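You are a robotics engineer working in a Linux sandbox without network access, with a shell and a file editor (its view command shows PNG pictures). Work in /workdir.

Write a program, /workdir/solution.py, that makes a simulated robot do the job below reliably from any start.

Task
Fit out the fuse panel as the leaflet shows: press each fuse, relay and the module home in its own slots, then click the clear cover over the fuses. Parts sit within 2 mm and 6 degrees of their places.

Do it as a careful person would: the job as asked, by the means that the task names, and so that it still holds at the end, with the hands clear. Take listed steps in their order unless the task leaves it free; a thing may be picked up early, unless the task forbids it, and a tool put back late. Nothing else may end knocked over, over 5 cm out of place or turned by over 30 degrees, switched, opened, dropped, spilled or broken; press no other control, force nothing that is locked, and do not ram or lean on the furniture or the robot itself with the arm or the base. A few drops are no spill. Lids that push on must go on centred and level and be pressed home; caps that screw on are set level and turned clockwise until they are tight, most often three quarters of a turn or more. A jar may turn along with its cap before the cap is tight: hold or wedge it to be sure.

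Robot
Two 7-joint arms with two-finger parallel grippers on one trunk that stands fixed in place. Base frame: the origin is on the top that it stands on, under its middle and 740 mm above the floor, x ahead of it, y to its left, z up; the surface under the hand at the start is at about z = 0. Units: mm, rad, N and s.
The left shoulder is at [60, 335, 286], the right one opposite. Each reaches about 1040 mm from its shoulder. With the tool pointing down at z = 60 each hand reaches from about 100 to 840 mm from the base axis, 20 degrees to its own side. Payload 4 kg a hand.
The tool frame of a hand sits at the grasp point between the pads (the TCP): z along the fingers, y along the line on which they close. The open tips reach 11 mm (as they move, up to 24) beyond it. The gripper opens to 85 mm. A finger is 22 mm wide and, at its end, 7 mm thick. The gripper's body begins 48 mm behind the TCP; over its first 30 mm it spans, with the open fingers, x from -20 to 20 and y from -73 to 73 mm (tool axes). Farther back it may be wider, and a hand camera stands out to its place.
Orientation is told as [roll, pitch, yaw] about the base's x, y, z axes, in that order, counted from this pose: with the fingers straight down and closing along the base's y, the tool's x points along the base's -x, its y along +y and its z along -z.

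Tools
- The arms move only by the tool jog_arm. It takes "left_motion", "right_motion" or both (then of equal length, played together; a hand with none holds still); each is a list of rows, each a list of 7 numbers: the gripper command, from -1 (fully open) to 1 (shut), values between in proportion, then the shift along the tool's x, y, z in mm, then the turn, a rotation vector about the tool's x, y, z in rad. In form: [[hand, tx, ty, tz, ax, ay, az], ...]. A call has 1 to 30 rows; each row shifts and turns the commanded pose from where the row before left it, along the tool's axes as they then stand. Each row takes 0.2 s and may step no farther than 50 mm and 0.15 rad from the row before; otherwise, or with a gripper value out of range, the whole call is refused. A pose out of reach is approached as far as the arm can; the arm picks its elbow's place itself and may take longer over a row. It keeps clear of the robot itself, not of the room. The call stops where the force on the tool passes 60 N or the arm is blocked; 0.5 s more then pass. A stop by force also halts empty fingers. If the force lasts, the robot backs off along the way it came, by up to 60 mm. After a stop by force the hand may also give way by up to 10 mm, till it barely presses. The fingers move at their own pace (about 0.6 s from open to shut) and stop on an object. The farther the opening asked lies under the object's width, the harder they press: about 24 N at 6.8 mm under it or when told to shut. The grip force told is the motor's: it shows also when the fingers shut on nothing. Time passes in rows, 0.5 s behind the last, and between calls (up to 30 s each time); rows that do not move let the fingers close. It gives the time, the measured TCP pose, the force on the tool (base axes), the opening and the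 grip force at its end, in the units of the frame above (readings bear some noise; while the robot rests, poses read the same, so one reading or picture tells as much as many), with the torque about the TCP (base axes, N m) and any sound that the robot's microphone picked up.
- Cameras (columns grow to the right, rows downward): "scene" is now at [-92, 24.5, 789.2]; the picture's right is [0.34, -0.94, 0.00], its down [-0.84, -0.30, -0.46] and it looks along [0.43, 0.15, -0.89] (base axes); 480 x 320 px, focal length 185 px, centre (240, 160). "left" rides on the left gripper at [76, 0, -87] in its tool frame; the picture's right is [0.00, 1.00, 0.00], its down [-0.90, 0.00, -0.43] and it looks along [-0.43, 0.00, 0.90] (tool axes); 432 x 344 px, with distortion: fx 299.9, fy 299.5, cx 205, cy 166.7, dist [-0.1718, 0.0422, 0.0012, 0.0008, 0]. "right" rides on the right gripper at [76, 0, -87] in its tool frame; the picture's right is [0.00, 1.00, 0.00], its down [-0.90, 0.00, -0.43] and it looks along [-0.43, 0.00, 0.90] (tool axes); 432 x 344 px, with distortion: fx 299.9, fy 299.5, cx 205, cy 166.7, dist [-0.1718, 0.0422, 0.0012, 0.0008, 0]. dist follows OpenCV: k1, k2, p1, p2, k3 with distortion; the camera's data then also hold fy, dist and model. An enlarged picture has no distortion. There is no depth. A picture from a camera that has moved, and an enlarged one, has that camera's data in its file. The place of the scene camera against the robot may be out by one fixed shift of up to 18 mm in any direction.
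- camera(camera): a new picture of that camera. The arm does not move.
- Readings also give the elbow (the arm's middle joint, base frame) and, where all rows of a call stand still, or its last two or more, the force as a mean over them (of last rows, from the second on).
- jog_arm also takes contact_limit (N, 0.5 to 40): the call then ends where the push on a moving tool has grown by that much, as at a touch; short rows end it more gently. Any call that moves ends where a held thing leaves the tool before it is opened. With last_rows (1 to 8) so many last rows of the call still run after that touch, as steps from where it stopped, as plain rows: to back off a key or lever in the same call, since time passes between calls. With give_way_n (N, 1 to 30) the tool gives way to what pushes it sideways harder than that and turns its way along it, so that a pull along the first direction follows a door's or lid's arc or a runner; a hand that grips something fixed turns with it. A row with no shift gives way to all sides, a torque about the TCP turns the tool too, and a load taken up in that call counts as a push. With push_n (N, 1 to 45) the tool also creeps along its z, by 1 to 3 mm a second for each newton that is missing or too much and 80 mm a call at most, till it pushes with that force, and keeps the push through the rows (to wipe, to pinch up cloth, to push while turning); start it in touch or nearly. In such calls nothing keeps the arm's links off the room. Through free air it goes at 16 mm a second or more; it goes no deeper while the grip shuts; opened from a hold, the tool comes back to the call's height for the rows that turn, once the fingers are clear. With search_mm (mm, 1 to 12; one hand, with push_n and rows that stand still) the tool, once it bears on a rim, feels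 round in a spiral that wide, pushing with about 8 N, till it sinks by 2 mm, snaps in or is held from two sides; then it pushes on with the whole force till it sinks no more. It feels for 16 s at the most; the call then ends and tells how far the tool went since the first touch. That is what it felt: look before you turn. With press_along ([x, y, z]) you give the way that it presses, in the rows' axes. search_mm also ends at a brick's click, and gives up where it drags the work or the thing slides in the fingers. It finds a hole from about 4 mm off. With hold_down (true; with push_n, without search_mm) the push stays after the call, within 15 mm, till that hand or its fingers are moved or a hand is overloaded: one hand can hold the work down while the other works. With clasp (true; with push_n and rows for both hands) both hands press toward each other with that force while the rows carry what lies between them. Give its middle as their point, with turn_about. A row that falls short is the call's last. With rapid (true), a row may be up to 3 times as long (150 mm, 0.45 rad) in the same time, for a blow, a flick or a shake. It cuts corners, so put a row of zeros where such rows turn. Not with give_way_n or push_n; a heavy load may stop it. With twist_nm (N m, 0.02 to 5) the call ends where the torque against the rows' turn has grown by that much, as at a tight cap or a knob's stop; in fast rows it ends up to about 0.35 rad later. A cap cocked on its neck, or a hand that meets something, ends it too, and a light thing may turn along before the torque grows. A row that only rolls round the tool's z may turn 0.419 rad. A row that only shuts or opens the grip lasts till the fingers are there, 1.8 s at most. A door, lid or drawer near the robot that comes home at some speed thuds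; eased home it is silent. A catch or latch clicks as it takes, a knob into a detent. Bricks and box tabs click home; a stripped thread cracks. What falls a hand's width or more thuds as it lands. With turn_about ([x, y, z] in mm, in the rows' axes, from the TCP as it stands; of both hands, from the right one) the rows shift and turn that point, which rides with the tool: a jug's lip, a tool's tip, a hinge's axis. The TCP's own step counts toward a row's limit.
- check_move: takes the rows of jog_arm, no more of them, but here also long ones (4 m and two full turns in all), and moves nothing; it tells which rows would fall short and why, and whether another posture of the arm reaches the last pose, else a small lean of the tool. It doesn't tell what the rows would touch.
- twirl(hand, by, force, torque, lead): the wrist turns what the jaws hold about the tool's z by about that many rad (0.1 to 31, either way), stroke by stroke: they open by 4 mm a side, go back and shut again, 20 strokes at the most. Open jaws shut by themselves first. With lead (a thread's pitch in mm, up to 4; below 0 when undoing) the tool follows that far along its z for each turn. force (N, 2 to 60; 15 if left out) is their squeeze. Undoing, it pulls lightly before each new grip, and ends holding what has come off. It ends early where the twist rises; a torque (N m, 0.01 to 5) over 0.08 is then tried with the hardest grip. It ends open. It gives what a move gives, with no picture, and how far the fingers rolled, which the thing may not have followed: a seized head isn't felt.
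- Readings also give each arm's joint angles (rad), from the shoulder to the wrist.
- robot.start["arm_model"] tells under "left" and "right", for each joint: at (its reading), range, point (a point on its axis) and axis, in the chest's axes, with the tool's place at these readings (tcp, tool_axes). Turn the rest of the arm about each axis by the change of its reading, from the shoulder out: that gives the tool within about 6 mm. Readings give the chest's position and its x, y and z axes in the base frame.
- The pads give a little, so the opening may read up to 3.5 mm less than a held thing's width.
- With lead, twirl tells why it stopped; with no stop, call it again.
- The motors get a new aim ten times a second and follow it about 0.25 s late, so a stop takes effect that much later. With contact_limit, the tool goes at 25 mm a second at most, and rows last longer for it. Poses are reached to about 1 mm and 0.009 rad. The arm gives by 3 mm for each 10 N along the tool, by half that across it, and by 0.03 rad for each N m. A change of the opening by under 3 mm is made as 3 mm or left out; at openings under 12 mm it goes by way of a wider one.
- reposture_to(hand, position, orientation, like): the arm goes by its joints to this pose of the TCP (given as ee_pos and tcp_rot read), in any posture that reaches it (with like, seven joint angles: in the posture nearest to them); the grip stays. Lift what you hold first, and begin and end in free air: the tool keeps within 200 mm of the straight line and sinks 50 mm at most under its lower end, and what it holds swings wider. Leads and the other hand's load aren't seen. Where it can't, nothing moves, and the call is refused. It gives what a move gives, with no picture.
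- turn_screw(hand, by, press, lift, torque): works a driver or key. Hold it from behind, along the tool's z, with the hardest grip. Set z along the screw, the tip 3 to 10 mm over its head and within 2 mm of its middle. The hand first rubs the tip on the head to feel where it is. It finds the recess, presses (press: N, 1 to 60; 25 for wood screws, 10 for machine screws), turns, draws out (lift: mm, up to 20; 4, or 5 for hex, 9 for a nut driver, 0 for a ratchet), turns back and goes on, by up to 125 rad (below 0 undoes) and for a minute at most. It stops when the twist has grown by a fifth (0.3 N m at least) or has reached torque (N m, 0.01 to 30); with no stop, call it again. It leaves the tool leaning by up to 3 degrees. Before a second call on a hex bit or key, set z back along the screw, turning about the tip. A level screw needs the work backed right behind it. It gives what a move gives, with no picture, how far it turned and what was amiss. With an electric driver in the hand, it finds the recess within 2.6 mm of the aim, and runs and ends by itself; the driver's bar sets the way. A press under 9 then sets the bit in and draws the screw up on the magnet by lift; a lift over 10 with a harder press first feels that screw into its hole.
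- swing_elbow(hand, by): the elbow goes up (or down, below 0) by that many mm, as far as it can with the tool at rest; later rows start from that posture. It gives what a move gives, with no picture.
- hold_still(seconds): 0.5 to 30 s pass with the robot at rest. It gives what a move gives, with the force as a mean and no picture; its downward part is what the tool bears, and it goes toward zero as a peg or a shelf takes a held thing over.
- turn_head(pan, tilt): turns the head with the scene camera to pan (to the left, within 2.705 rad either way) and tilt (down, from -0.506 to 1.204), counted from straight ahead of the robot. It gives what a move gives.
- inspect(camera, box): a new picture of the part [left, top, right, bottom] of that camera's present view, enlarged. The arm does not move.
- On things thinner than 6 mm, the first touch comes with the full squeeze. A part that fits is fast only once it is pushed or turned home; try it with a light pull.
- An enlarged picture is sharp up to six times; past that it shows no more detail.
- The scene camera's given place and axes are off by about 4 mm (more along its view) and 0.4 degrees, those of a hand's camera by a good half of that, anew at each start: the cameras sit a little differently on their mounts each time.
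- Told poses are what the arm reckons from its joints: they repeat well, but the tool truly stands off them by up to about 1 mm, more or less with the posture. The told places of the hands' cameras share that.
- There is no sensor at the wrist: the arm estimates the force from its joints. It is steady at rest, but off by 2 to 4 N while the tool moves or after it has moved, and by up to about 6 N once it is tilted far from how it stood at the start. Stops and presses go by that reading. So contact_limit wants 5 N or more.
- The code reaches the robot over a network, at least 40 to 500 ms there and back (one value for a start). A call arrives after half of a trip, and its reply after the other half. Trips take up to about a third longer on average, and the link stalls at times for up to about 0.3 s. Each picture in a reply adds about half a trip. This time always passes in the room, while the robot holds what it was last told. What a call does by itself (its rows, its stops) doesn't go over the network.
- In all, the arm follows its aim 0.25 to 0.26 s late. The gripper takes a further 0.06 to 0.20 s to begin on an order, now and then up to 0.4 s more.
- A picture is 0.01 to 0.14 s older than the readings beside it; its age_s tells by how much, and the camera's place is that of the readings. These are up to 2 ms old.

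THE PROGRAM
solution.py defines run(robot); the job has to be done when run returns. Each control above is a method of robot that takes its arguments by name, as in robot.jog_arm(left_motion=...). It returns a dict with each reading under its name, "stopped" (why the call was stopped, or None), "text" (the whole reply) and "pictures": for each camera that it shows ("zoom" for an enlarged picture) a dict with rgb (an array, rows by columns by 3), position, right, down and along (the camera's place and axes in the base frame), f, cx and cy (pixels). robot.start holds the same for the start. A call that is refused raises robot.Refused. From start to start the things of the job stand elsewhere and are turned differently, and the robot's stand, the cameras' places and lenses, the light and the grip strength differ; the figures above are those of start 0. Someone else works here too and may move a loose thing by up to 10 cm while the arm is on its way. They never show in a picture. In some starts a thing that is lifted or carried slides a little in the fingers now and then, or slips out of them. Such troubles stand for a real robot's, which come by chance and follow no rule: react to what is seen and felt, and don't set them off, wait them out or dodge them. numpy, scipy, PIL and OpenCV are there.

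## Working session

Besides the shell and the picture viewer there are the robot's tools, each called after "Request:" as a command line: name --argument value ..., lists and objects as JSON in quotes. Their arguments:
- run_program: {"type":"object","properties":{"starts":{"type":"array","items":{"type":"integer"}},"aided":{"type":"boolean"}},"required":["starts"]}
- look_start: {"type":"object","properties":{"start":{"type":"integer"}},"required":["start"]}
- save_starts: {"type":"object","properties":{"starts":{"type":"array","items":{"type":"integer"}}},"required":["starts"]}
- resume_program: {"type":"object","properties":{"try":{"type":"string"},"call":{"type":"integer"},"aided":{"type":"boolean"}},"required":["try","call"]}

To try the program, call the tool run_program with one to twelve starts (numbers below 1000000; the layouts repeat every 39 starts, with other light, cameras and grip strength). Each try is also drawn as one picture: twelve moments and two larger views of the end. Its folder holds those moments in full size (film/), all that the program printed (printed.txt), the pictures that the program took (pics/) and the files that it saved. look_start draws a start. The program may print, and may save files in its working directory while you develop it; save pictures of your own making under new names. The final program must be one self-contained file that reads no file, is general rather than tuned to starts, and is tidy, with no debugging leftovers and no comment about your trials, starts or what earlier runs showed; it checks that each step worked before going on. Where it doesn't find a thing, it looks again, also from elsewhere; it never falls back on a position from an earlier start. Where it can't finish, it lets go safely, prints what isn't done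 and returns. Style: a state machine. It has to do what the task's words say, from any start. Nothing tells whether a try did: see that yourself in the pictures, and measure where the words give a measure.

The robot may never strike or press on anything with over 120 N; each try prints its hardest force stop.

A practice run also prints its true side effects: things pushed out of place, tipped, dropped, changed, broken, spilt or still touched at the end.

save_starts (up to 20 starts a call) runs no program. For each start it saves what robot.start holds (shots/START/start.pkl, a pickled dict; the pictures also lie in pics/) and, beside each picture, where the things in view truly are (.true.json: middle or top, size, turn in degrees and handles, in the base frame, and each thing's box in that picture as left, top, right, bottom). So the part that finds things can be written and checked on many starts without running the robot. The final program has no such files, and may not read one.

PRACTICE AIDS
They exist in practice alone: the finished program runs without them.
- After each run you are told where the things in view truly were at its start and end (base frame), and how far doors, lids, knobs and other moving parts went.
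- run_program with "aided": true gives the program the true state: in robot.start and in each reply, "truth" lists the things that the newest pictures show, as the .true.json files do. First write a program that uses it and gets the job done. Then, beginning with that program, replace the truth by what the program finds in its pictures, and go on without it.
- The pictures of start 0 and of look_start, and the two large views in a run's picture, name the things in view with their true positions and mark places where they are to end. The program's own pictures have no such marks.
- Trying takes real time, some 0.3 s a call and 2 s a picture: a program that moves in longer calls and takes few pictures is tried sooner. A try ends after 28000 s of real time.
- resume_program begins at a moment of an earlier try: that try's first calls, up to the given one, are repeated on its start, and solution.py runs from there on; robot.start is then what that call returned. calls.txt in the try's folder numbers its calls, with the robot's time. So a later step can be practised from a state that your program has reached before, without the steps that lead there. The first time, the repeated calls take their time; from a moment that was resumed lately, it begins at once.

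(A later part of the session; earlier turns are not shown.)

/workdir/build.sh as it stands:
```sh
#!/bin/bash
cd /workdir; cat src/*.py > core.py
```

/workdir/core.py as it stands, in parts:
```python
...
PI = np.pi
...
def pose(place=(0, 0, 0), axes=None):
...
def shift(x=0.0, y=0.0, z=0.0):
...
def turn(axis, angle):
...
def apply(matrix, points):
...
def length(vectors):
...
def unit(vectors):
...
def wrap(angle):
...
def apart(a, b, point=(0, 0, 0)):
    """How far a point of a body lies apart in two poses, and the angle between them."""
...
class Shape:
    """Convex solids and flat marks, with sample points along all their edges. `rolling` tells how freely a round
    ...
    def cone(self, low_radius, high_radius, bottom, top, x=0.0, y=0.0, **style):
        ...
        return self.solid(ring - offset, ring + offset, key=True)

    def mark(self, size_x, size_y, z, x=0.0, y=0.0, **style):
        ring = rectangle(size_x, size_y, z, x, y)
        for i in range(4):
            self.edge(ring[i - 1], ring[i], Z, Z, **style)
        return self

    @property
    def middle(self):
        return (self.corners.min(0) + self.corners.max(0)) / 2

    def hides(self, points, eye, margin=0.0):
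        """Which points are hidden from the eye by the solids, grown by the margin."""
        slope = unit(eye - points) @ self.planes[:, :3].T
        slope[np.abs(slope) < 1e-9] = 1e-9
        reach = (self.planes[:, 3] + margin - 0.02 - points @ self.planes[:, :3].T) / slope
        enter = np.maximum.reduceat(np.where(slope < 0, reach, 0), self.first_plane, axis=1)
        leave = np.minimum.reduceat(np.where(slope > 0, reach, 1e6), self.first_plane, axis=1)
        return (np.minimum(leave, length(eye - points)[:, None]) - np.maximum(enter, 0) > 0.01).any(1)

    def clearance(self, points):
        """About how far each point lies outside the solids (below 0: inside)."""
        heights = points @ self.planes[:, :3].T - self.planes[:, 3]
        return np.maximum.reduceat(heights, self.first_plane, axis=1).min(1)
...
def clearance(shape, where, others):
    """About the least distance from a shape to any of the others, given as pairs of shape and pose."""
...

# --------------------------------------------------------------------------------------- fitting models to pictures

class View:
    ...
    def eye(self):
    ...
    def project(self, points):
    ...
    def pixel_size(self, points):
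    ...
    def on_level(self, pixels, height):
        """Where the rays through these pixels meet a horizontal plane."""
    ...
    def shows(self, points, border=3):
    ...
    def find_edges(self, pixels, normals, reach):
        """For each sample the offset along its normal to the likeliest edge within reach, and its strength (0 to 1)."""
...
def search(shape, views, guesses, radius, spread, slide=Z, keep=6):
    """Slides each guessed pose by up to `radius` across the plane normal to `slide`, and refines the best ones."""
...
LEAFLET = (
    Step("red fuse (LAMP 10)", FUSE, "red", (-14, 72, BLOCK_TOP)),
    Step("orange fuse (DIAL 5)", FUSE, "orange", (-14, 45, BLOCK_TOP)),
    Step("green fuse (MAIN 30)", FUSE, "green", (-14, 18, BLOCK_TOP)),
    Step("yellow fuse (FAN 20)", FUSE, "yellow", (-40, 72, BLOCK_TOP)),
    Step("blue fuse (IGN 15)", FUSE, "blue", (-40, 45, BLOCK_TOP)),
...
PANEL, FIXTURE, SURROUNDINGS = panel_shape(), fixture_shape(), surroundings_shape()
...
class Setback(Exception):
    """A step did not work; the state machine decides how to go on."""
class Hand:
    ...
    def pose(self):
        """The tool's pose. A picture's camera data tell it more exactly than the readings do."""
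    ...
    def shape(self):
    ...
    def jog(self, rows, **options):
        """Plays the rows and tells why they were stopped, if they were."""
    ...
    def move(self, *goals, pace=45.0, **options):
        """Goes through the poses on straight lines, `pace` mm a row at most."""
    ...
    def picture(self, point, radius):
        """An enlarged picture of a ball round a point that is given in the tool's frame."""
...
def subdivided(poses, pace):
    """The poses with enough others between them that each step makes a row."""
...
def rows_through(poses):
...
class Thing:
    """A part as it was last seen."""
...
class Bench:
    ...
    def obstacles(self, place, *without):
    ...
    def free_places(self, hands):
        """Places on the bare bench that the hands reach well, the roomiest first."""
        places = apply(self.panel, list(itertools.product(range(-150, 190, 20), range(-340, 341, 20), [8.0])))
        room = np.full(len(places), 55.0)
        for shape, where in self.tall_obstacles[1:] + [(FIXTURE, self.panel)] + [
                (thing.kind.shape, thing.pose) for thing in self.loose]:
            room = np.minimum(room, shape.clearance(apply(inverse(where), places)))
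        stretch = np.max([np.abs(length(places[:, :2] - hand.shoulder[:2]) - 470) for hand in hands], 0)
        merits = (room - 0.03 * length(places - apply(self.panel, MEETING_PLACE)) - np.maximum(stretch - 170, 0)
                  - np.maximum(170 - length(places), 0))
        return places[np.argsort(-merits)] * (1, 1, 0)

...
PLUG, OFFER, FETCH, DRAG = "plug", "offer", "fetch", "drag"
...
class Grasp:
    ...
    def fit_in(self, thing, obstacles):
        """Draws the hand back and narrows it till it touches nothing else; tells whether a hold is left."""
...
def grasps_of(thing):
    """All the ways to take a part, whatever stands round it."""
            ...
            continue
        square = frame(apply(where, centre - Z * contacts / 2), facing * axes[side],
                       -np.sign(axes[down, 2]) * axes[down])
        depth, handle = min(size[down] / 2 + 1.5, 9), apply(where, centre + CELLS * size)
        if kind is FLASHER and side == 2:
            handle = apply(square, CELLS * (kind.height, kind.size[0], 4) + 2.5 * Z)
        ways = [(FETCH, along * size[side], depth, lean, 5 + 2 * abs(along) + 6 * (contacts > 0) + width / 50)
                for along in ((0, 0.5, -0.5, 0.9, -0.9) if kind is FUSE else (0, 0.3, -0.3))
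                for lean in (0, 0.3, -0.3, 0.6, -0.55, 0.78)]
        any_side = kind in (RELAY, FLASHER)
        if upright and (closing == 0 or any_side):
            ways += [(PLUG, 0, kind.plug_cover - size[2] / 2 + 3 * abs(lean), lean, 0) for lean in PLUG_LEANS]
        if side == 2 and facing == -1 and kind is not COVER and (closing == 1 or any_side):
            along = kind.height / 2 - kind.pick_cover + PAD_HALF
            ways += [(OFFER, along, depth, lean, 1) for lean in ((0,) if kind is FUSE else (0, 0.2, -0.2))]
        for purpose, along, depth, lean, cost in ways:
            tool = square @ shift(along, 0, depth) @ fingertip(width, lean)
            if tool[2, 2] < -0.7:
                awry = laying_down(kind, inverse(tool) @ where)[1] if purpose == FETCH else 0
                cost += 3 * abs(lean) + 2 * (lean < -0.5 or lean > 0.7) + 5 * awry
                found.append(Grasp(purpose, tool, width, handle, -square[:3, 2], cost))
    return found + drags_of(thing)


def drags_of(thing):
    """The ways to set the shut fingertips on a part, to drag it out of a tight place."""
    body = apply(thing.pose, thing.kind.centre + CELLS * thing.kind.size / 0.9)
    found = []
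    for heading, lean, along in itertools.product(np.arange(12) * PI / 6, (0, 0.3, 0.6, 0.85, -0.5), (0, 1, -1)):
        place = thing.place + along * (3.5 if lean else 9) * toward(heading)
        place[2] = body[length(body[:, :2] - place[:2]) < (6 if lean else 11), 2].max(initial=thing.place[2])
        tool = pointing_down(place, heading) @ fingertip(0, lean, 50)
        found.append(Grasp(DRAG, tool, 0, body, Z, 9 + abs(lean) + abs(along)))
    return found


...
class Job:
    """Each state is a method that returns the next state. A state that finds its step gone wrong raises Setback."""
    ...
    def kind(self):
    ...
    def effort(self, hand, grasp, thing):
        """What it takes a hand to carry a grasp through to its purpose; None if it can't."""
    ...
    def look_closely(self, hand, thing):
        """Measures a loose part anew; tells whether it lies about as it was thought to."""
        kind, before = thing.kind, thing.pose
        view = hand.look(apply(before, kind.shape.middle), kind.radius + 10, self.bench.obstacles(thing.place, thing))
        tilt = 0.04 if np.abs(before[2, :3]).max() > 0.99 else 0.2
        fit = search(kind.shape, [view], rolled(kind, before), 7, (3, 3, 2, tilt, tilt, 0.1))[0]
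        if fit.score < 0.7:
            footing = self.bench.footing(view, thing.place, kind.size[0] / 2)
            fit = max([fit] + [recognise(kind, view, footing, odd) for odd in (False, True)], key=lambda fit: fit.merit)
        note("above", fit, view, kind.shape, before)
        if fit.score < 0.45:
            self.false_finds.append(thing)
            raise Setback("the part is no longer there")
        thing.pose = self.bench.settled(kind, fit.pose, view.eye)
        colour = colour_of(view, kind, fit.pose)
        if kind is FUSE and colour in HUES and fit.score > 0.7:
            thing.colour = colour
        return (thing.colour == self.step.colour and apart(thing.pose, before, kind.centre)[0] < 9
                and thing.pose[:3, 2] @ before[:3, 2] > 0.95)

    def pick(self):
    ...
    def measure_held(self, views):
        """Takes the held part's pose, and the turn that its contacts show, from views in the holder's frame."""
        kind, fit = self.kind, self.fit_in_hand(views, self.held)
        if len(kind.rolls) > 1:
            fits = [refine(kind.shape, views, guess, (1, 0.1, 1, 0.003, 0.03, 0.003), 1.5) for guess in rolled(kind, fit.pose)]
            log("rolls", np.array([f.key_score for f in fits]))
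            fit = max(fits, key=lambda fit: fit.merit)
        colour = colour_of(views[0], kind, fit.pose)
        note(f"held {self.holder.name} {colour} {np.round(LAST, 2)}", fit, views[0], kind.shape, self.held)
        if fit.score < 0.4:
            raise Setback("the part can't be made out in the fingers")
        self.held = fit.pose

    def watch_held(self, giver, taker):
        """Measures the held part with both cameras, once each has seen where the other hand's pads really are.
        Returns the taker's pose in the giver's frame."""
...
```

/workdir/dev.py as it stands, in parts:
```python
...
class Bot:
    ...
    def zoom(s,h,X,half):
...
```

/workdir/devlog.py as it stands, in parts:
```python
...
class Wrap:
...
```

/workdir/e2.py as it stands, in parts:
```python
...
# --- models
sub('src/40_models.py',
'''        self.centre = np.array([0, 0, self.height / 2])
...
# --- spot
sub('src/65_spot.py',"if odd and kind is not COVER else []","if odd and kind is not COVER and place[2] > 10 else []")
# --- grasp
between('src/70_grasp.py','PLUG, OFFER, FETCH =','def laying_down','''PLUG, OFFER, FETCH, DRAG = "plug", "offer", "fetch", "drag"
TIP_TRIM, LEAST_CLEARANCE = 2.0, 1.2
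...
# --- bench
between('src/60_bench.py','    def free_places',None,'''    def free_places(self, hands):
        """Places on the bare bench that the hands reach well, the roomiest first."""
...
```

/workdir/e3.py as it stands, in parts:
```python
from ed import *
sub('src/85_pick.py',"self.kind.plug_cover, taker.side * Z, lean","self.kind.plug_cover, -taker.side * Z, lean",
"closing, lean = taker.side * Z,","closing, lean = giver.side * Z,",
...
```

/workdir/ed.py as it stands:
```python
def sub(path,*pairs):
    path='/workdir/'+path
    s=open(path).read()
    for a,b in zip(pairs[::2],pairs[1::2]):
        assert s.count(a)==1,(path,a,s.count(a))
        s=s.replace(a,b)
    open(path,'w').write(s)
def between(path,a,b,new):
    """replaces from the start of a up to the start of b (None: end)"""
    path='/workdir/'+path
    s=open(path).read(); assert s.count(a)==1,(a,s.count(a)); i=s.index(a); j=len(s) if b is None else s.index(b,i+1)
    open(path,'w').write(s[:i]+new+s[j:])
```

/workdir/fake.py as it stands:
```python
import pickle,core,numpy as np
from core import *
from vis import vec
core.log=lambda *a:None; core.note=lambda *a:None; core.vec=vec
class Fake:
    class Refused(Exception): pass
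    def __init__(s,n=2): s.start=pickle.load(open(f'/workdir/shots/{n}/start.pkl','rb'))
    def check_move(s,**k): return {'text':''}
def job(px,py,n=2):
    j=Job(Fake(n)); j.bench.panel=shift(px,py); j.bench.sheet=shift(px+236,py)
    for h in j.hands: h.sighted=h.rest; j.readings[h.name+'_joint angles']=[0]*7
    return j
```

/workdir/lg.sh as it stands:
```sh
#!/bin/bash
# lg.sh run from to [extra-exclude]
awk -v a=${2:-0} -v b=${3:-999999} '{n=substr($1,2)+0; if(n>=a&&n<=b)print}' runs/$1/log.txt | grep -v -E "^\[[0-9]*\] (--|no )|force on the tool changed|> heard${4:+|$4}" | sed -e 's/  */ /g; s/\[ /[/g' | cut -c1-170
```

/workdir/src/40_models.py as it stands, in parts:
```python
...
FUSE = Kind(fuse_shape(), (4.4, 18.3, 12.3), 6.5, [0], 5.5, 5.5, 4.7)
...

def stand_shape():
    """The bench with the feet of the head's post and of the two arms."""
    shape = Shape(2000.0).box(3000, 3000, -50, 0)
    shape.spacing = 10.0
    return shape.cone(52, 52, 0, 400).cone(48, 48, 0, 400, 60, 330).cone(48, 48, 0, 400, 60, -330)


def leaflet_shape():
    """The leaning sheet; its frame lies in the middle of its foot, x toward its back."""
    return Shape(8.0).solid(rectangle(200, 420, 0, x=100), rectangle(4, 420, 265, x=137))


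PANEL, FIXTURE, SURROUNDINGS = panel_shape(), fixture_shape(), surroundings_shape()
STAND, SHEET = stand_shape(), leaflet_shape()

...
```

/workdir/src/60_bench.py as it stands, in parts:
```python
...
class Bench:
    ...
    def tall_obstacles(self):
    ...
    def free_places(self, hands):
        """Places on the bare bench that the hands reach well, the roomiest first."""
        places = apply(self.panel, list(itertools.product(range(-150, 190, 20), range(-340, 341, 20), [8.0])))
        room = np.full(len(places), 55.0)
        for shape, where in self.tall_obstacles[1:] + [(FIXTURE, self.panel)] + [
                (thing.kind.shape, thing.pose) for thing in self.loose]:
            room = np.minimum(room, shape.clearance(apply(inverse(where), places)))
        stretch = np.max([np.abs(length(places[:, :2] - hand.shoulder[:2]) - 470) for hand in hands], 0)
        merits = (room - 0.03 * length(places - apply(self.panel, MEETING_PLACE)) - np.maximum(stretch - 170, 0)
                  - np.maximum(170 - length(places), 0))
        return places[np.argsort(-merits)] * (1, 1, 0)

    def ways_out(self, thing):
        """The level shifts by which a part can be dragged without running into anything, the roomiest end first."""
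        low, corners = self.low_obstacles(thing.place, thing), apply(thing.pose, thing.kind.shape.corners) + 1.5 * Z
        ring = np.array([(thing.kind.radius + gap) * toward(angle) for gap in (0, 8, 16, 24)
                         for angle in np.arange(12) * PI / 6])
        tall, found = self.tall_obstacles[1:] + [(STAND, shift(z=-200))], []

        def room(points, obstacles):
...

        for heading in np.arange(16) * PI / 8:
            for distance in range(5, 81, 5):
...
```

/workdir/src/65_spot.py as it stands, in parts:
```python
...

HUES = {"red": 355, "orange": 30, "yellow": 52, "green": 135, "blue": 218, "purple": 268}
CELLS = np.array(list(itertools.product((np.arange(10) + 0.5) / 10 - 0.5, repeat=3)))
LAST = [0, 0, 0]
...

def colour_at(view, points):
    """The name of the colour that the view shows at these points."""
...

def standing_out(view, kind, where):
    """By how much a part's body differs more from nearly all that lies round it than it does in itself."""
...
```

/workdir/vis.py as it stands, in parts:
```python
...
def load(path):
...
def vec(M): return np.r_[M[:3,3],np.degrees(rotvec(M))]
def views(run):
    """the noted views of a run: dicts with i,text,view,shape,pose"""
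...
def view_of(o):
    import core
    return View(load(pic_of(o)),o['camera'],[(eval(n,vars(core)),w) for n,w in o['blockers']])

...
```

```bash
cd /workdir; python - <<'E'
from ed import *
between('src/65_spot.py','def colour_at(','def standing_out(','''def colour_at(view, points, vivid=False):
    """The name of the colour that the view shows at these points, or at the most vivid of them: glare washes out
    a fuse's upper face, but not its sides."""
    pixels = view.project(points[view.shows(points)]).round().astype(int)
    colours = view.rgb[pixels[:, 1], pixels[:, 0]].astype(float)
    if not len(colours):
        return None
    brightness = colours.max(1)
    if vivid:
        vividness = np.ptp(colours, axis=1) / (brightness + 150)
        colours = colours[vividness >= np.percentile(vividness, 90)]
    else:
        colours = colours[brightness <= max(240, np.percentile(brightness, 20))]
    hue, saturation, value = cv2.cvtColor(np.median(colours, 0).astype(np.float32)[None, None], cv2.COLOR_RGB2HSV)[0, 0]
    LAST[:] = hue, saturation, value
    name = min(HUES, key=lambda name: abs(wrap(np.radians(hue - HUES[name]))))
    palest = 0.42 if name == "orange" else 0.2 if name == "yellow" and vivid else 0.3
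    return name if saturation > palest and value > 35 else "grey"


def colour_of(view, kind, where):
    inside = kind.size - 0.8 if kind is FUSE else 0.7 * kind.size
    return colour_at(view, apply(where, kind.centre + CELLS * inside), vivid=kind is FUSE)


''')
sub('src/65_spot.py','"orange": 30, "yellow": 52','"orange": 30, "yellow": 49')
sub('src/60_bench.py','''                  - np.maximum(170 - length(places), 0))''','''                  - np.maximum(130 - FEET.clearance(places), 0))''',
 'tall, found = self.tall_obstacles[1:] + [(STAND, shift(z=-200))], []','tall, found = self.tall_obstacles[1:] + [(FEET, np.eye(4))], []')
between('src/40_models.py','def stand_shape','def leaflet_shape','''def feet_shape():
    """The feet of the head's post and of the two arms."""
    return Shape(10.0).cone(52, 52, -200, 400).cone(48, 48, -200, 400, 60, 330).cone(48, 48, -200, 400, 60, -330)


''')
sub('src/40_models.py','STAND, SHEET = stand_shape(), leaflet_shape()','BENCH_TOP, FEET, SHEET = Shape(2000.0).box(3000, 3000, -50, 0), feet_shape(), leaflet_shape()')
E
grep -n "STAND" src/*.py; grep -n "jog_arm\|inspect" runs/025_start43/calls.txt | awk 'NR>1{print}' | sed -n '1p'; grep -c . runs/025_start43/calls.txt; grep -n "\[70[0-6]\]" runs/025_start43/log.txt | cut -c1-200; sed -n 640,660p runs/025_start43/calls.txt; grep -c check_move runs/025_start43/calls.txt
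```

```text
src/60_bench.py:41:        found = [(STAND, np.eye(4)), (SURROUNDINGS, self.panel), (SHEET, self.sheet)]
src/80_job.py:59:            low = bench.low_obstacles(tool[:3, 3]) + [(STAND, shift(z=20))]
src/80_job.py:94:            hidden = STAND.hides(ground, apply(tool, hand.mount[:3, 3])).sum()
2:2 7.8 s jog_arm
1332
326:[700] above #150 s=0.88 k=0.92 [ 0.32  0.84 -0.29  0.05 -0.67 -0.37]
327:[703] -- drag
328:[703] drag [ 30.61 -73.91   0.  ]
329:[704]    > stopped in row 5 (right hand): the force on the tool changed by as much as was asked; the commanded pose now lies on the row's line, as far along as the tool got
330:[706] -- choose
331:[706] ===== yellow fuse (FAN 20)
332:[706] -- seek
640 891.7 s check_move
641 897.4 s jog_arm
642 897.9 s check_move
643 901.9 s jog_arm
644 902.1 s inspect
645 902.5 s inspect
646 904.7 s jog_arm
647 904.9 s inspect
648 905.3 s inspect
649 907.2 s jog_arm
650 907.5 s inspect
651 909.8 s jog_arm
652 910.8 s jog_arm
653 912.0 s jog_arm
654 913.3 s jog_arm
655 914.3 s jog_arm
656 915.4 s jog_arm
657 917.8 s jog_arm
658 919.6 s jog_arm
659 920.5 s jog_arm
660 921.5 s jog_arm
253
```

```bash
cd /workdir; python - <<'E'
from ed import *
sub('src/60_bench.py','''    @property
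    def tall_obstacles(self):
        found = [(STAND, np.eye(4)), (SURROUNDINGS, self.panel), (SHEET, self.sheet)]
        return [(shape, where) for shape, where in found if where is not None]
''','''    @property
    def furniture(self):
        found = [(FEET, np.eye(4)), (SURROUNDINGS, self.panel), (SHEET, self.sheet)]
        return [(shape, where) for shape, where in found if where is not None]

    @property
    def tall_obstacles(self):
        return [(BENCH_TOP, np.eye(4))] + self.furniture
''','self.tall_obstacles[1:] + [(FIXTURE, self.panel)]','self.furniture + [(FIXTURE, self.panel)]',
'self.tall_obstacles[1:] + [(FEET, np.eye(4))], []','self.furniture, []')
sub('src/80_job.py','[(STAND, shift(z=20))]','[(BENCH_TOP, shift(z=20))]','STAND.hides(','FEET.hides(')
sub('src/85_pick.py','''        colour = colour_of(view, kind, fit.pose)
        if kind is FUSE and colour in HUES and fit.score > 0.7:
            thing.colour = colour
        return (thing.colour == self.step.colour and apart(thing.pose, before, kind.centre)[0] < 9
                and thing.pose[:3, 2] @ before[:3, 2] > 0.95)
''','''        return apart(thing.pose, before, kind.centre)[0] < 9 and thing.pose[:3, 2] @ before[:3, 2] > 0.95
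''','''            raise Setback("the part can't be made out in the fingers")
        self.held = fit.pose
''','''            raise Setback("the part can't be made out in the fingers")
        self.held = fit.pose
        if kind is FUSE and fit.score > 0.6 and colour in HUES and colour != self.step.colour:
            raise Setback(f"the fuse in the fingers is {colour}")
''')
E
./build.sh; cat > solution.py <<'E'
import sys,os,pickle; sys.path.insert(0,'/workdir')
import core,devlog
from core import *
from vis import vec
def run(robot):
    st=dict(pickle.load(open('/workdir/shots/4/start.pkl','rb'))); st.update({k:v for k,v in robot.start.items() if k!='pictures'})
    w=devlog.Wrap(robot); w.start=st
    j=Job(w); h=j.right; h.asked_opening=0
    def say(t): print(t,vec(h.pose),h.force,h.opening)
    def pic(n):
        p=h.picture((-8,0,24),22); cv2.imwrite(f'd{n}.png',p['rgb'][...,::-1])
    say('start'); pic(0)
    tool=h.pose@shift(z=6)
    h.move(shift(z=-4)@tool,pace=2,contact_limit=5); say('touch'); pic(1)
    al=[float(v) for v in -tool[2,:3]]
    h.jog([np.zeros(6)]*3,push_n=6,press_along=al); say('pushed'); pic(2)
    way=np.array([30.6,-73.9,0])/8
    for k in range(3):
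        h.jog(rows_through(subdivided([tool,pose(way)@tool],3)),push_n=6,press_along=al); say('drag'); pic(3+k)
E
```

```text
(no output)
```

Request:
resume_program --try "runs/025_start43" --call 703 --aided true

```text
start 43: the program crashed; ended at 990 s after 0 calls; force stops 0; side effects: none; picture: runs/026_start43/film.png
truly, at the start (base frame, mm): red fuse middle [358.0, 293.0, 2.0], turned -28.0 degrees; black relay middle [84.0, -39.0, 14.0], turned 50.0 degrees; blue relay middle [327.0, -190.0, 14.0], turned -87.0 degrees; black relay middle [55.0, -142.0, 14.0], turned 51.0 degrees; flasher relay middle [401.0, 3.0, 15.0], turned -115.0 degrees; ignition module middle [317.0, 77.0, 12.0], turned 85.0 degrees; fuse cover middle [350.0, 193.0, 18.0], turned 73.0 degrees; fuse panel leaflet middle [552.0, 135.0, 133.0], turned -88.0 degrees; fuse holder middle [218.0, 283.0, 7.0], turned -90.0 degrees; ignition holder middle [327.0, -102.0, 7.0], turned -90.0 degrees; relay holder middle [214.0, -112.0, 7.0], turned -90.0 degrees; input shaft middle [392.0, -375.0, 59.0], turned -90.0 degrees; red banded input gear middle [262.0, -302.0, 10.0], turned -90.0 degrees
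truly, at the end (base frame, mm): red fuse middle [210.0, 160.0, 32.0], turned 90.0 degrees; yellow fuse middle [76.0, 274.0, 2.0], turned -122.0 degrees; black relay middle [84.0, -39.0, 14.0], turned 50.0 degrees; blue relay middle [327.0, -190.0, 14.0], turned -87.0 degrees; black relay middle [55.0, -142.0, 14.0], turned 51.0 degrees; ignition module middle [317.0, 77.0, 12.0], turned 85.0 degrees; fuse cover middle [350.0, 193.0, 18.0], turned 73.0 degrees; fuse holder middle [218.0, 283.0, 7.0], turned -90.0 degrees; relay holder middle [214.0, -112.0, 7.0], turned -90.0 degrees; red scrap tray middle [215.0, 805.0, 13.0], turned -90.0 degrees; ignition holder middle [327.0, -102.0, 7.0], turned -90.0 degrees
Traceback (most recent call last):
  File "solution.py", line 12, in run
    say('start'); pic(0)
    ~~~^^^^^^^^^
  File "solution.py", line 9, in say
    def say(t): print(t,vec(h.pose),h.force,h.opening)
                ~~~~~^^^^^^^^^^^^^^^^^^^^^^^^^^^^^^^^^
TypeError: <lambda>() takes 1 positional argument but 4 were given
```

```bash
cd /workdir; sed -i 's/^from vis import vec/from vis import vec\nfrom builtins import print/' solution.py
```

```text
(no output)
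```

Request:
resume_program --try "runs/025_start43" --call 703 --aided true

```text
start 43: the program ran to its end; ended at 1001 s after 11 calls; force stops 0; side effects: none; picture: runs/027_start43/film.png
truly, at the start (base frame, mm): red fuse middle [358.0, 293.0, 2.0], turned -28.0 degrees; black relay middle [84.0, -39.0, 14.0], turned 50.0 degrees; blue relay middle [327.0, -190.0, 14.0], turned -87.0 degrees; black relay middle [55.0, -142.0, 14.0], turned 51.0 degrees; flasher relay middle [401.0, 3.0, 15.0], turned -115.0 degrees; ignition module middle [317.0, 77.0, 12.0], turned 85.0 degrees; fuse cover middle [350.0, 193.0, 18.0], turned 73.0 degrees; fuse panel leaflet middle [552.0, 135.0, 133.0], turned -88.0 degrees; fuse holder middle [218.0, 283.0, 7.0], turned -90.0 degrees; ignition holder middle [327.0, -102.0, 7.0], turned -90.0 degrees; relay holder middle [214.0, -112.0, 7.0], turned -90.0 degrees; input shaft middle [392.0, -375.0, 59.0], turned -90.0 degrees; red banded input gear middle [262.0, -302.0, 10.0], turned -90.0 degrees
truly, at the end (base frame, mm): red fuse middle [210.0, 160.0, 32.0], turned 90.0 degrees; orange fuse middle [210.0, 133.0, 32.0], turned 90.0 degrees; green fuse middle [210.0, 106.0, 32.0], turned 90.0 degrees; yellow fuse middle [71.0, 274.0, 2.0], turned -119.0 degrees; black relay middle [84.0, -39.0, 14.0], turned 50.0 degrees; blue relay middle [327.0, -190.0, 14.0], turned -87.0 degrees; black relay middle [55.0, -142.0, 14.0], turned 51.0 degrees; flasher relay middle [401.0, 3.0, 15.0], turned -115.0 degrees; ignition module middle [317.0, 77.0, 12.0], turned 85.0 degrees; fuse cover middle [350.0, 193.0, 18.0], turned 73.0 degrees; fuse holder middle [218.0, 283.0, 7.0], turned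 -90.0 degrees; relay holder middle [214.0, -112.0, 7.0], turned -90.0 degrees; ignition holder middle [327.0, -102.0, 7.0], turned -90.0 degrees; red scrap tray middle [215.0, 805.0, 13.0], turned -90.0 degrees
start [  89.1   255.2    33.6   -67.25 -116.66  -30.61] [-0.8  0.8  0. ] 0.0
touch [  87.8   258.3    29.4   -67.29 -116.65  -30.67] [-1.6  0.4  0.9] 0.0
pushed [  87.8   258.2    29.1   -67.12 -116.58  -30.86] [-1.9  0.1  5. ] 0.0
drag [  91.3   248.7    24.9   -67.38 -116.62  -30.76] [-0.8  0.3  0.3] 0.0
drag [  94.3   241.9    24.1   -67.   -116.26  -31.27] [-1.9  3.9  7. ] 0.0
drag [  99.2   231.9    23.9   -66.99 -116.44  -31.09] [-2.2  3.2  5.1] 0.0
```

```bash
cd /workdir; python mont.py v/a.png 3 0.7 runs/027_start43/d*.png
```

```text
(no output)
```

View /workdir/v/a.png

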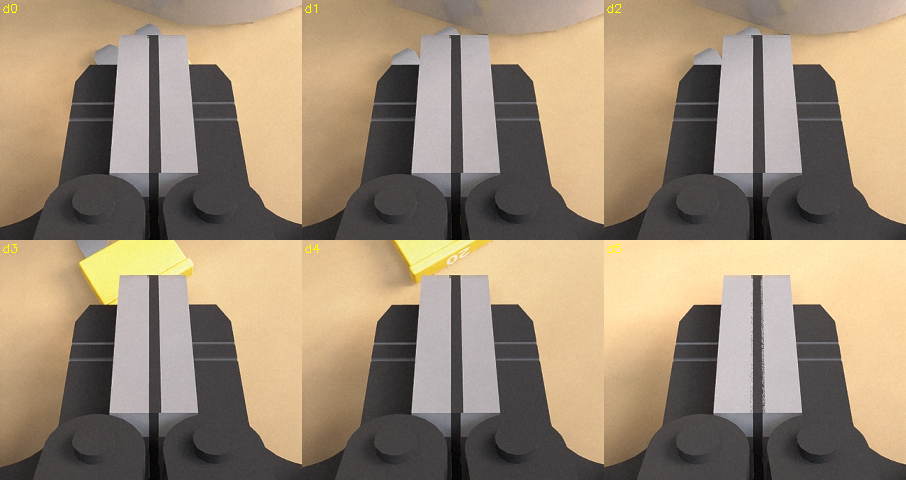

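```bash
cd /workdir; python - <<'E'
import glob,re,numpy as np
rows=[]
for d in sorted(glob.glob('runs/02[0-5]_start*')):
    try: L=open(d+'/log.txt').read()
    except: continue
    seen=set()
    for n,k,c,p,s,ks in re.findall(r'\[(\d+)\] FOUND (\w+) (\w+) \[[^\]]*\] p=\S+ \[([^\]]*)\] #\d+ s=(\S+) k=(\S+)',L):
        if float(s)<.62 or float(ks)<.4 or (k,c) in seen: continue
        seen.add((k,c)); p=np.array(p.split(),float)
        r=[np.hypot(*(p[:2]-q)) for q in ((0,0),(60,330),(60,-330))]
        if min(r)<125: rows.append((round(min(r)),int(np.argmin(r)),d[5:],int(d.split('start')[1])%39,k,c,p[:2],n))
for r in sorted(rows,key=lambda r:r[0]): print(*r)
E
grep -h "drag \[" runs/02[2-5]*/log.txt | wc -l; python - <<'E'
import glob,re,numpy as np
# drags: planned way against the place found next
for d in sorted(glob.glob('/workdir/runs/02[2-5]_start*')):
    L=open(d+'/log.txt').read().split('\n'); last={}; col=None; pend=None
    for l in L:
        m=re.search(r'===== (\w+) (\w+)',l)
        if m: col=m.group(1)+' '+m.group(2)
        m=re.search(r'grasp (\w+) drag (\S+)',l)
        if m: cost=m.group(2)
        m=re.search(r'\] drag \[([^\]]*)\]',l)
        if m: pend=(np.array(m.group(1).split(),float)[:2],dict(last),cost,col)
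        m=re.search(r'FOUND (\w+) (\w+) \[[^\]]*\] p=\S+ \[([^\]]*)\]',l)
        if m:
            key=m.group(2)+' '+m.group(1); p=np.array(m.group(3).split(),float)
            if pend and (key==pend[3] or 'fuse' not in pend[3]):
                print(d[14:],pend[3],pend[2],pend[0].round(),'got',(p-pend[1].get(key,p*np.nan)),'from',pend[1].get(key)); pend=None
            last[key]=p
E
```

```text
63 1 022_start4 4 fuse orange [ 75. 269.] 28
66 1 025_start43 4 fuse orange [ 74. 266.] 270
87 1 024_start16 16 fuse yellow [146. 315.] 27
88 0 025_start43 4 fuse blue [32. 82.] 27
89 0 022_start4 4 fuse blue [32. 83.] 26
91 0 024_start18 18 flasher grey [ 90. -15.] 47
92 0 022_start4 4 relay grey [ 82. -41.] 47
92 0 025_start57 18 flasher grey [ 91. -14.] 49
93 0 025_start43 4 relay grey [ 82. -44.] 50
94 1 024_start17 17 fuse purple [148. 363.] 28
94 1 025_start56 17 fuse purple [148. 362.] 28
96 1 024_start15 15 fuse yellow [ 69. 234.] 38
103 1 023_start12 12 fuse yellow [102. 236.] 28
103 1 024_start12 12 fuse yellow [102. 236.] 28
105 1 024_start15 15 fuse red [155. 374.] 39
105 1 024_start18 18 fuse orange [117. 242.] 28
106 1 023_start0 0 fuse purple [135. 255.] 27
106 1 024_start0 0 fuse purple [135. 255.] 27
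106 0 024_start15 15 relay grey [ 79. -70.] 60
106 0 024_start5 5 relay grey [ 61. -87.] 57
107 0 023_start5 5 relay grey [ 62. -87.] 58
107 1 025_start57 18 fuse orange [119. 241.] 29
111 1 023_start11 11 fuse blue [160. 378.] 27
111 1 024_start18 18 fuse blue [169. 311.] 27
113 1 025_start57 18 fuse blue [171. 309.] 27
115 1 023_start6 6 fuse purple [ 73. 444.] 28
117 0 024_start12 12 relay blue [ 66. -97.] 75
118 2 022_start7 7 relay grey [  81. -214.] 28
118 0 023_start12 12 relay blue [ 67. -97.] 74
118 0 024_start19 19 relay blue [108.  48.] 48
120 1 020_start1 1 cover grey [ 25. 215.] 31
120 1 022_start14 14 fuse purple [108. 220.] 27
37
022_start14 blue fuse 9.6 [ -0. -75.] got [  4. -69.   0.] from [544. -59.   3.]
022_start14 flasher relay 9.0 [40.  0.] got [30.  0.  0.] from [354.  67.  15.]
022_start2 red fuse 9.3 [-69.  29.] got [-20.  -1.   1.] from [249. 456.   6.]
022_start2 red fuse 9.6 [-55.   0.] got [-9.  4. -2.] from [229. 455.   7.]
022_start2 red fuse 9.6 [-45.   0.] got [-45. -18.  -2.] from [220. 459.   5.]
022_start2 red fuse 9.0 [-28. -28.] got [-29. -27.   0.] from [419. 281.   3.]
022_start2 orange fuse 10.0 [ -0. -80.] got [  1. -79.   0.] from [494. 141.   6.]
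022_start4 green fuse 9.0 [60. 25.] got [13.  5. -1.] from [249. 207.   6.]
022_start4 green fuse 9.0 [46. 19.] got [38. 16. -2.] from [262. 212.   5.]
022_start4 black relay 9.6 [ 27. -65.] got [24. 81.  0.] from [  53. -145.   14.]
022_start4 black relay 9.0 [ 23. -55.] got [ 22. -53.   0.] from [ 77. -64.  14.]
023_start0 blue fuse 9.0 [65.  0.] got [66. -2.  0.] from [282.  13.   3.]
023_start12 orange fuse 9.3 [28. 11.] got [24. 13.  0.] from [309. 238.   3.]
023_start2 red fuse 9.3 [-65.  27.] got [-27.   0.   0.] from [249. 456.   6.]
023_start2 red fuse 9.6 [-45.   0.] got [-50.  -3.  -3.] from [222. 456.   6.]
024_start12 orange fuse 9.3 [28. 11.] got [23. 12.  0.] from [309. 238.   3.]
024_start15 yellow fuse 9.6 [ -0. -50.] got [ -3. -45.   0.] from [ 69. 234.   3.]
024_start16 red fuse 9.0 [ 28. -28.] got [11. -8. -1.] from [304. 128.   7.]
024_start16 yellow fuse 9.6 [ 27. -65.] got [ 13. -57.   0.] from [146. 315.   3.]
024_start17 yellow fuse 9.0 [20.  0.] got [20.  0.  0.] from [353. 186.   3.]
024_start18 flasher relay 9.6 [60.  0.] got [ 5. 12.  0.] from [ 90. -15.  15.]
024_start18 flasher relay 9.3 [60.  0.] got [5. 2. 0.] from [95. -3. 15.]
024_start18 flasher relay 9.0 [55.  0.] got [21.  3.  0.] from [100.  -1.  15.]
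025_start41 red fuse 9.5 [-65.  27.] got [-4.  6.  0.] from [247. 455.   6.]
025_start41 red fuse 9.5 [-70.   0.] got [-4.  1. -1.] from [243. 461.   6.]
025_start41 red fuse 9.5 [-65.   0.] got [-2.  1. -2.] from [239. 462.   5.]
025_start41 red fuse 9.6 [-65.   0.] got [-63.   2.   0.] from [237. 463.   3.]
025_start42 purple fuse 9.3 [-14. -14.] got [-13. -14.   0.] from [392. 338.   3.]
025_start43 green fuse 9 [51. 21.] got [22. 13.  4.] from [248. 206.   5.]
025_start43 green fuse 9.5 [ -0. -80.] got [ -1. -81.   0.] from [ 95. 267.   3.]
025_start43 yellow fuse 10.85 [ 31. -74.] got [-4.  1.  0.] from [ 79. 271.   3.]
025_start43 blue fuse 9.5 [25. 60.] got [23. 59.  0.] from [32. 82.  3.]
025_start43 black relay 9.5 [ 27. -65.] got [55. 40.  0.] from [  53. -147.   14.]
025_start43 flasher relay 9 [32. 13.] got [14. 16.  0.] from [310. -11.  15.]
025_start55 red fuse 9 [ 28. -28.] got [ 15. -12.  -1.] from [301. 128.   7.]
025_start57 orange fuse 9.5 [ 17. -42.] got [ 14. -37.   0.] from [119. 241.   3.]
025_start57 flasher relay 9.5 [60.  0.] got [10.  7.  0.] from [ 91. -14.  15.]
```

```bash
cd /workdir; python - <<'E'
from ed import *
sub('src/70_grasp.py','for lean in (0, 0.3, -0.3, 0.6, -0.55, 0.78)]','for lean in (0, 0.3, -0.3, 0.6, -0.55, 0.8, 1.1)]',
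'if tool[2, 2] < -0.7:','if tool[2, 2] < (-0.4 if purpose == FETCH else -0.7):',
'(0, 0.3, 0.6, 0.85, -0.5), (0, 1, -1))','(0, 0.3, 0.6, 0.85, 1.1, -0.5), (0, 1, -1))',
'9 + abs(lean) + abs(along)))','9 + abs(lean) + 3 * (lean > 0.7) + abs(along)))')
sub('src/85_pick.py','push_n=6,','push_n=8,')
E
./build.sh; cat > dev_resume.py <<'E'
import sys,os,pickle; sys.path.insert(0,'/workdir')
import core,devlog
SHOT,DONE,UPTO=4,[0,1,2],4
def run(robot):
    st=dict(pickle.load(open(f'/workdir/shots/{SHOT}/start.pkl','rb'))); first=dict(st)
    w=devlog.Wrap(robot); w.start=st
    j=core.Job(w); j.readings.update({k:v for k,v in robot.start.items() if k!='pictures'})
    j.bench.fitted=[core.LEAFLET[i] for i in DONE]
    for s in core.LEAFLET[UPTO:]: j.rounds[s]=99
    j.run()
E
cp dev_resume.py solution.py; python - <<'E'
from fake import *
import time
j=job(224,88); 
for r in (52,54,56,60):
  out=[]
  for hd in range(0,360,30):
    w=pose((60+r*np.cos(-1.3),330+r*np.sin(-1.3),2.5))@turn(Z,np.radians(hd))@turn(Y,PI/2)@pose(-FUSE.shape.middle)
    if clearance(FUSE.shape,w,[(FEET,np.eye(4))])<-2.3: out.append('.'); continue
    t=Thing(FUSE,'yellow',w); j.bench.loose=[t]; j.step=LEAFLET[3]
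    o=[(j.effort(h,g,t),h,g) for g in grasps_of(t) for h in j.hands]; o=sorted([x for x in o if x[0] is not None],key=lambda x:x[0])
    for c,h,g in o:
        if g.fit_in(t,j.bench.obstacles(t.place,t)): out.append(f'{h.name[0]}{g.purpose[0]}{np.arccos(-g.tool[2,2]):.1f}/{g.share:.2f}'); break
    else: out.append('NONE')
  print(r,out)
E
```

```text
52 ['.', '.', '.', '.', '.', '.', '.', '.', '.', '.', '.', '.']
54 ['.', '.', '.', '.', '.', '.', '.', '.', '.', '.', '.', '.']
56 ['rd1.1/0.00', '.', '.', '.', '.', '.', '.', 'rd1.1/0.00', '.', '.', 'rf1.1/0.30', '.']
60 ['rd1.1/0.00', 'rd1.1/0.00', 'rd1.1/0.00', 'rd1.1/0.00', 'rd1.1/0.00', 'rd1.1/0.00', 'rd1.1/0.00', 'rd1.1/0.00', 'rd1.1/0.00', 'rd1.1/0.00', 'rf1.1/0.30', 'rd1.1/0.00']
```

Request:
resume_program --try "runs/025_start43" --call 706 --aided true

```text
start 43: the program ran to its end; ended at 1400 s after 269 calls; force stops 0; side effects: none; picture: runs/028_start43/film.png
truly, at the start (base frame, mm): red fuse middle [358.0, 293.0, 2.0], turned -28.0 degrees; black relay middle [84.0, -39.0, 14.0], turned 50.0 degrees; blue relay middle [327.0, -190.0, 14.0], turned -87.0 degrees; black relay middle [55.0, -142.0, 14.0], turned 51.0 degrees; flasher relay middle [401.0, 3.0, 15.0], turned -115.0 degrees; ignition module middle [317.0, 77.0, 12.0], turned 85.0 degrees; fuse cover middle [350.0, 193.0, 18.0], turned 73.0 degrees; fuse panel leaflet middle [552.0, 135.0, 133.0], turned -88.0 degrees; fuse holder middle [218.0, 283.0, 7.0], turned -90.0 degrees; ignition holder middle [327.0, -102.0, 7.0], turned -90.0 degrees; relay holder middle [214.0, -112.0, 7.0], turned -90.0 degrees; input shaft middle [392.0, -375.0, 59.0], turned -90.0 degrees; red banded input gear middle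 [262.0, -302.0, 10.0], turned -90.0 degrees
truly, at the end (base frame, mm): red fuse middle [210.0, 160.0, 32.0], turned 90.0 degrees; orange fuse middle [210.0, 133.0, 32.0], turned 90.0 degrees; green fuse middle [210.0, 106.0, 32.0], turned 90.0 degrees; yellow fuse middle [51.0, 275.0, 2.0], turned -115.0 degrees; black relay middle [84.0, -39.0, 14.0], turned 50.0 degrees; blue relay middle [327.0, -190.0, 14.0], turned -87.0 degrees; black relay middle [55.0, -142.0, 14.0], turned 51.0 degrees; flasher relay middle [401.0, 3.0, 15.0], turned -115.0 degrees; ignition module middle [317.0, 77.0, 12.0], turned 85.0 degrees; fuse cover middle [350.0, 193.0, 18.0], turned 73.0 degrees; output shaft middle [392.0, -429.0, 59.0], turned -90.0 degrees; large knurled nut middle [382.0, -517.0, 8.0], turned 180.0 degrees; input shaft middle [392.0, -375.0, 59.0], turned -90.0 degrees; ball bearing middle [297.0, -447.0, 5.0], turned -90.0 degrees; ball bearing middle [222.0, -447.0, 5.0], turned -90.0 degrees; gearbox leaflet middle [580.0, -592.0, 133.0], turned -90.0 degrees
Not done: yellow fuse (FAN 20), blue fuse (IGN 15), purple fuse (TAIL 3), black relay (START), blue relay (BEAM), black relay (HORN), ignition module, flasher relay, fuse cover
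```

```bash
cd /workdir; ./lg.sh 028_start43 0 999 'untwist|pads|push|panel|own|relay|module|cover' | cut -c1-150 | grep -v "no way" | head -50
```

```text
[7] left [-1.65 -1.48 2.77 -0.02 0.01 0.02]
[14] right [-0.13 1.02 2.49 -0.01 -0.05 0.21]
[19] sheet #1 s=0.74 k=0.00 [462.09 133.18 1.48 -0.23 0.45 1.02]
[26] FOUND fuse blue [214.49 0.65 255. ] p=0.98 [32. 81. 3.] #3 s=0.83 k=0.92 [35.77 76.25 4.33 -91.66 49.11 94.9 ]
[27] FOUND fuse purple [266.13 0.49 252. ] p=0.74 [91. 94. 3.] #4 s=0.76 k=0.81 [85.61 96.68 6.08 18.78 90.83 -17.79]
[28] FOUND fuse yellow [50.49 0.73 252. ] p=0.34 [76. 273. 3.] #5 s=0.72 k=0.76 [70.74 275.43 3.07 21.49 86.44 -22.49]
[54] FOUND flasher grey [330. 0.02 113. ] p=0.21 [407. 1. 15.] #16 s=0.67 k=0.67 [391.81 8.79 14.23 -39.49 92.82 -76.19]
[73] ===== yellow fuse (FAN 20)
[74] grasp right drag 14.1 0 0.0 0.0
[77] above #18 s=0.79 k=0.79 [-0.06 -0.29 -1.11 -0.13 0.81 0.13]
[80] drag [-0. -80. 0.]
[83] ===== yellow fuse (FAN 20)
[84] unreached 145 [124.97 191.75 200. 179.98 -2.55 0. ]
[85] unreached 215 [124.97 191.75 200. 179.98 -2.55 0. ]
[89] FOUND fuse yellow [48.8 0.77 253.5 ] p=0.54 [71. 268. 6.] #19 s=0.77 k=0.76 [71.18 268.36 12.29 34.98 176.54 -2.2 ]
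[90] grasp right drag 13.1 0 0.0 0.0
[93] above #20 s=0.85 k=0.81 [-0.08 0.1 0.18 -1.2 0.15 0.64]
[96] drag [-0. -80. 0.]
[99] ===== yellow fuse (FAN 20)
[100] unreached 145 [121.4 187.24 200. 179.99 -1.96 0. ]
[101] unreached 215 [121.4 187.24 200. 179.99 -1.96 0. ]
[105] FOUND fuse yellow [51.47 0.83 247. ] p=0.44 [61. 273. 3.] #21 s=0.75 k=0.85 [55.81 275.03 2.84 17.56 86.72 -18.92]
[107] ===== yellow fuse (FAN 20)
[111] FOUND fuse yellow [49.57 0.87 238. ] p=0.86 [61. 273. 3.] #22 s=0.74 k=0.80 [54.61 275.55 1.38 18.11 87.27 -18.05]
[113] ===== yellow fuse (FAN 20)
[117] FOUND fuse yellow [47.38 0.88 230. ] p=0.85 [61. 273. 3.] #23 s=0.72 k=0.80 [55.78 275.33 2.42 18.2 86.74 -18.51]
[119] ===== yellow fuse (FAN 20)
[123] FOUND fuse yellow [49.12 0.88 233. ] p=0.82 [61. 273. 3.] #24 s=0.79 k=0.83 [55. 275.46 1.28 16.56 83.68 -18.75]
[125] ===== yellow fuse (FAN 20)
[129] FOUND fuse yellow [47.89 0.88 249. ] p=0.76 [61. 273. 3.] #25 s=0.70 k=0.81 [55.48 275.49 2.25 18.52 86.75 -18.32]
[131] ===== yellow fuse (FAN 20)
[135] FOUND fuse yellow [47.63 0.88 223.5 ] p=0.87 [61. 273. 3.] #26 s=0.69 k=0.79 [54.97 275.54 1.75 18.38 86.91 -17.63]
[137] ===== yellow fuse (FAN 20)
[141] FOUND fuse yellow [46.6 0.88 233. ] p=0.86 [63. 273. 4.] #27 s=0.58 k=0.40 [57. 275.55 4.49 23.53 93.85 -16.64]
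[143] ===== yellow fuse (FAN 20)
[147] FOUND fuse yellow [47.09 0.88 241.5 ] p=0.89 [61. 273. 3.] #28 s=0.67 k=0.79 [55.82 275.26 2.55 18.11 86.39 -18.6 ]
[149] ===== yellow fuse (FAN 20)
[153] FOUND fuse yellow [49.26 0.87 248. ] p=0.76 [61. 273. 3.] #29 s=0.72 k=0.80 [54.87 275.41 1.04 18.35 86.97 -18.54]
[155] ===== yellow fuse (FAN 20)
[159] FOUND fuse yellow [47.59 0.88 231. ] p=0.87 [61. 273. 3.] #30 s=0.68 k=0.80 [56.5 275.36 3.37 18.11 86.35 -18.5 ]
[161] ===== yellow fuse (FAN 20)
[165] FOUND fuse yellow [48.89 0.87 217. ] p=0.85 [61. 273. 3.] #31 s=0.66 k=0.81 [54.71 275.27 1.05 18.11 86.36 -18.5 ]
[167] ===== yellow fuse (FAN 20)
[171] FOUND fuse yellow [48.93 0.87 236. ] p=0.81 [61. 273. 3.] #32 s=0.73 k=0.80 [54.53 275.51 0.88 18.14 87.08 -18.78]
[173] ===== yellow fuse (FAN 20)
[185] FOUND fuse yellow [53.88 0.82 240. ] p=0.73 [63. 272. 3.] #34 s=0.78 k=0.79 [57.24 274.19 3.17 18.12 83.43 -18.91]
[188] grasp right drag 14.1 0 0.0 0.0
[191] above #35 s=0.83 k=0.82 [-0.19 -0.35 -0.69 -0.82 3.39 -1.02]
[194] drag [-0. -80. 0.]
[197] ===== yellow fuse (FAN 20)
```

```bash
cd /workdir; cat > foot.py <<'E'
from vis import *
import core,glob
ims=[]
for run in ('028_start43','022_start4','025_start57','024_start15','024_start18','023_start12'):
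    P=[]
    for f in sorted(glob.glob(f'runs/{run}/pics/*zoom.json'))[:0]: pass
    for o in views(run):
        c=o['pose'][:3,3]
        for foot in ((60,330),(0,0)):
            if np.hypot(*(c[:2]-foot))<(70 if foot[0] else 95) and o['text'].startswith(('FOUND','above')):
                v=view_of(o); v.blockers=[b for b in v.blockers if b[0] is not core.FEET and len(b[0].first_plane)>4]+[(eval(o['shape'],vars(core)),o['pose'])]
                a=np.arange(0,2*PI,.03); ring=np.c_[np.cos(a),np.sin(a),0*a]; r0=46 if foot[0] else 50
                pts=ring*r0+(*foot,0); ok=v.shows(pts,12)&(((v.eye-pts)*ring).sum(1)>0)
                if ok.sum()<10: continue
                px=v.project(pts[ok]); n=unit(v.project(pts[ok]+.1*ring[ok])-px)
                off,st=v.find_edges(px,n,4/v.pixel_size(pts[ok]).mean())
                q=v.on_level(px+off[:,None]*n,0); rr=length(q[:,:2]-foot)[st>.5]
                if len(rr)>5: print(run,o['i'],foot,np.degrees(a[ok][[0,-1]]).round(),np.percentile(rr,[10,50,90]).round(1))
E
sed -i "s/\[(eval(n,vars(core)),w) for n,w in o\['blockers'\]\]/[(eval(n.replace('STAND','FEET'),vars(core)),w) for n,w in o['blockers']]/" vis.py; python foot.py 2>&1 | awk 'NR%2==1' | head -30
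```

```text
028_start43 5 (60, 330) [235. 330.] [44.8 45.4 46.1]
028_start43 19 (60, 330) [241. 321.] [44.6 45.  45.5]
028_start43 21 (60, 330) [237. 311.] [44.5 45.1 45.8]
028_start43 23 (60, 330) [272. 316.] [44.6 44.8 45.2]
028_start43 25 (60, 330) [272. 318.] [44.4 44.6 45. ]
028_start43 27 (60, 330) [273. 316.] [44.5 44.7 45. ]
028_start43 29 (60, 330) [272. 316.] [44.6 44.8 45.2]
028_start43 31 (60, 330) [270. 318.] [44.6 44.8 45.2]
028_start43 34 (60, 330) [225. 316.] [44.9 45.3 46.1]
028_start43 36 (60, 330) [234. 315.] [44.6 44.9 45.6]
028_start43 38 (60, 330) [218. 311.] [44.7 44.9 45.8]
028_start43 40 (60, 330) [223. 308.] [44.7 45.  45.7]
028_start43 42 (60, 330) [223. 308.] [44.6 45.  45.6]
028_start43 44 (60, 330) [223. 309.] [44.8 45.  45.9]
022_start4 5 (60, 330) [239. 327.] [43.1 44.3 44.9]
025_start57 16 (0, 0) [  0. 359.] [49.5 49.5 49.7]
024_start18 14 (0, 0) [  0. 359.] [47.9 48.2 49.3]
024_start18 147 (0, 0) [  0. 359.] [47.8 48.5 49.8]
```

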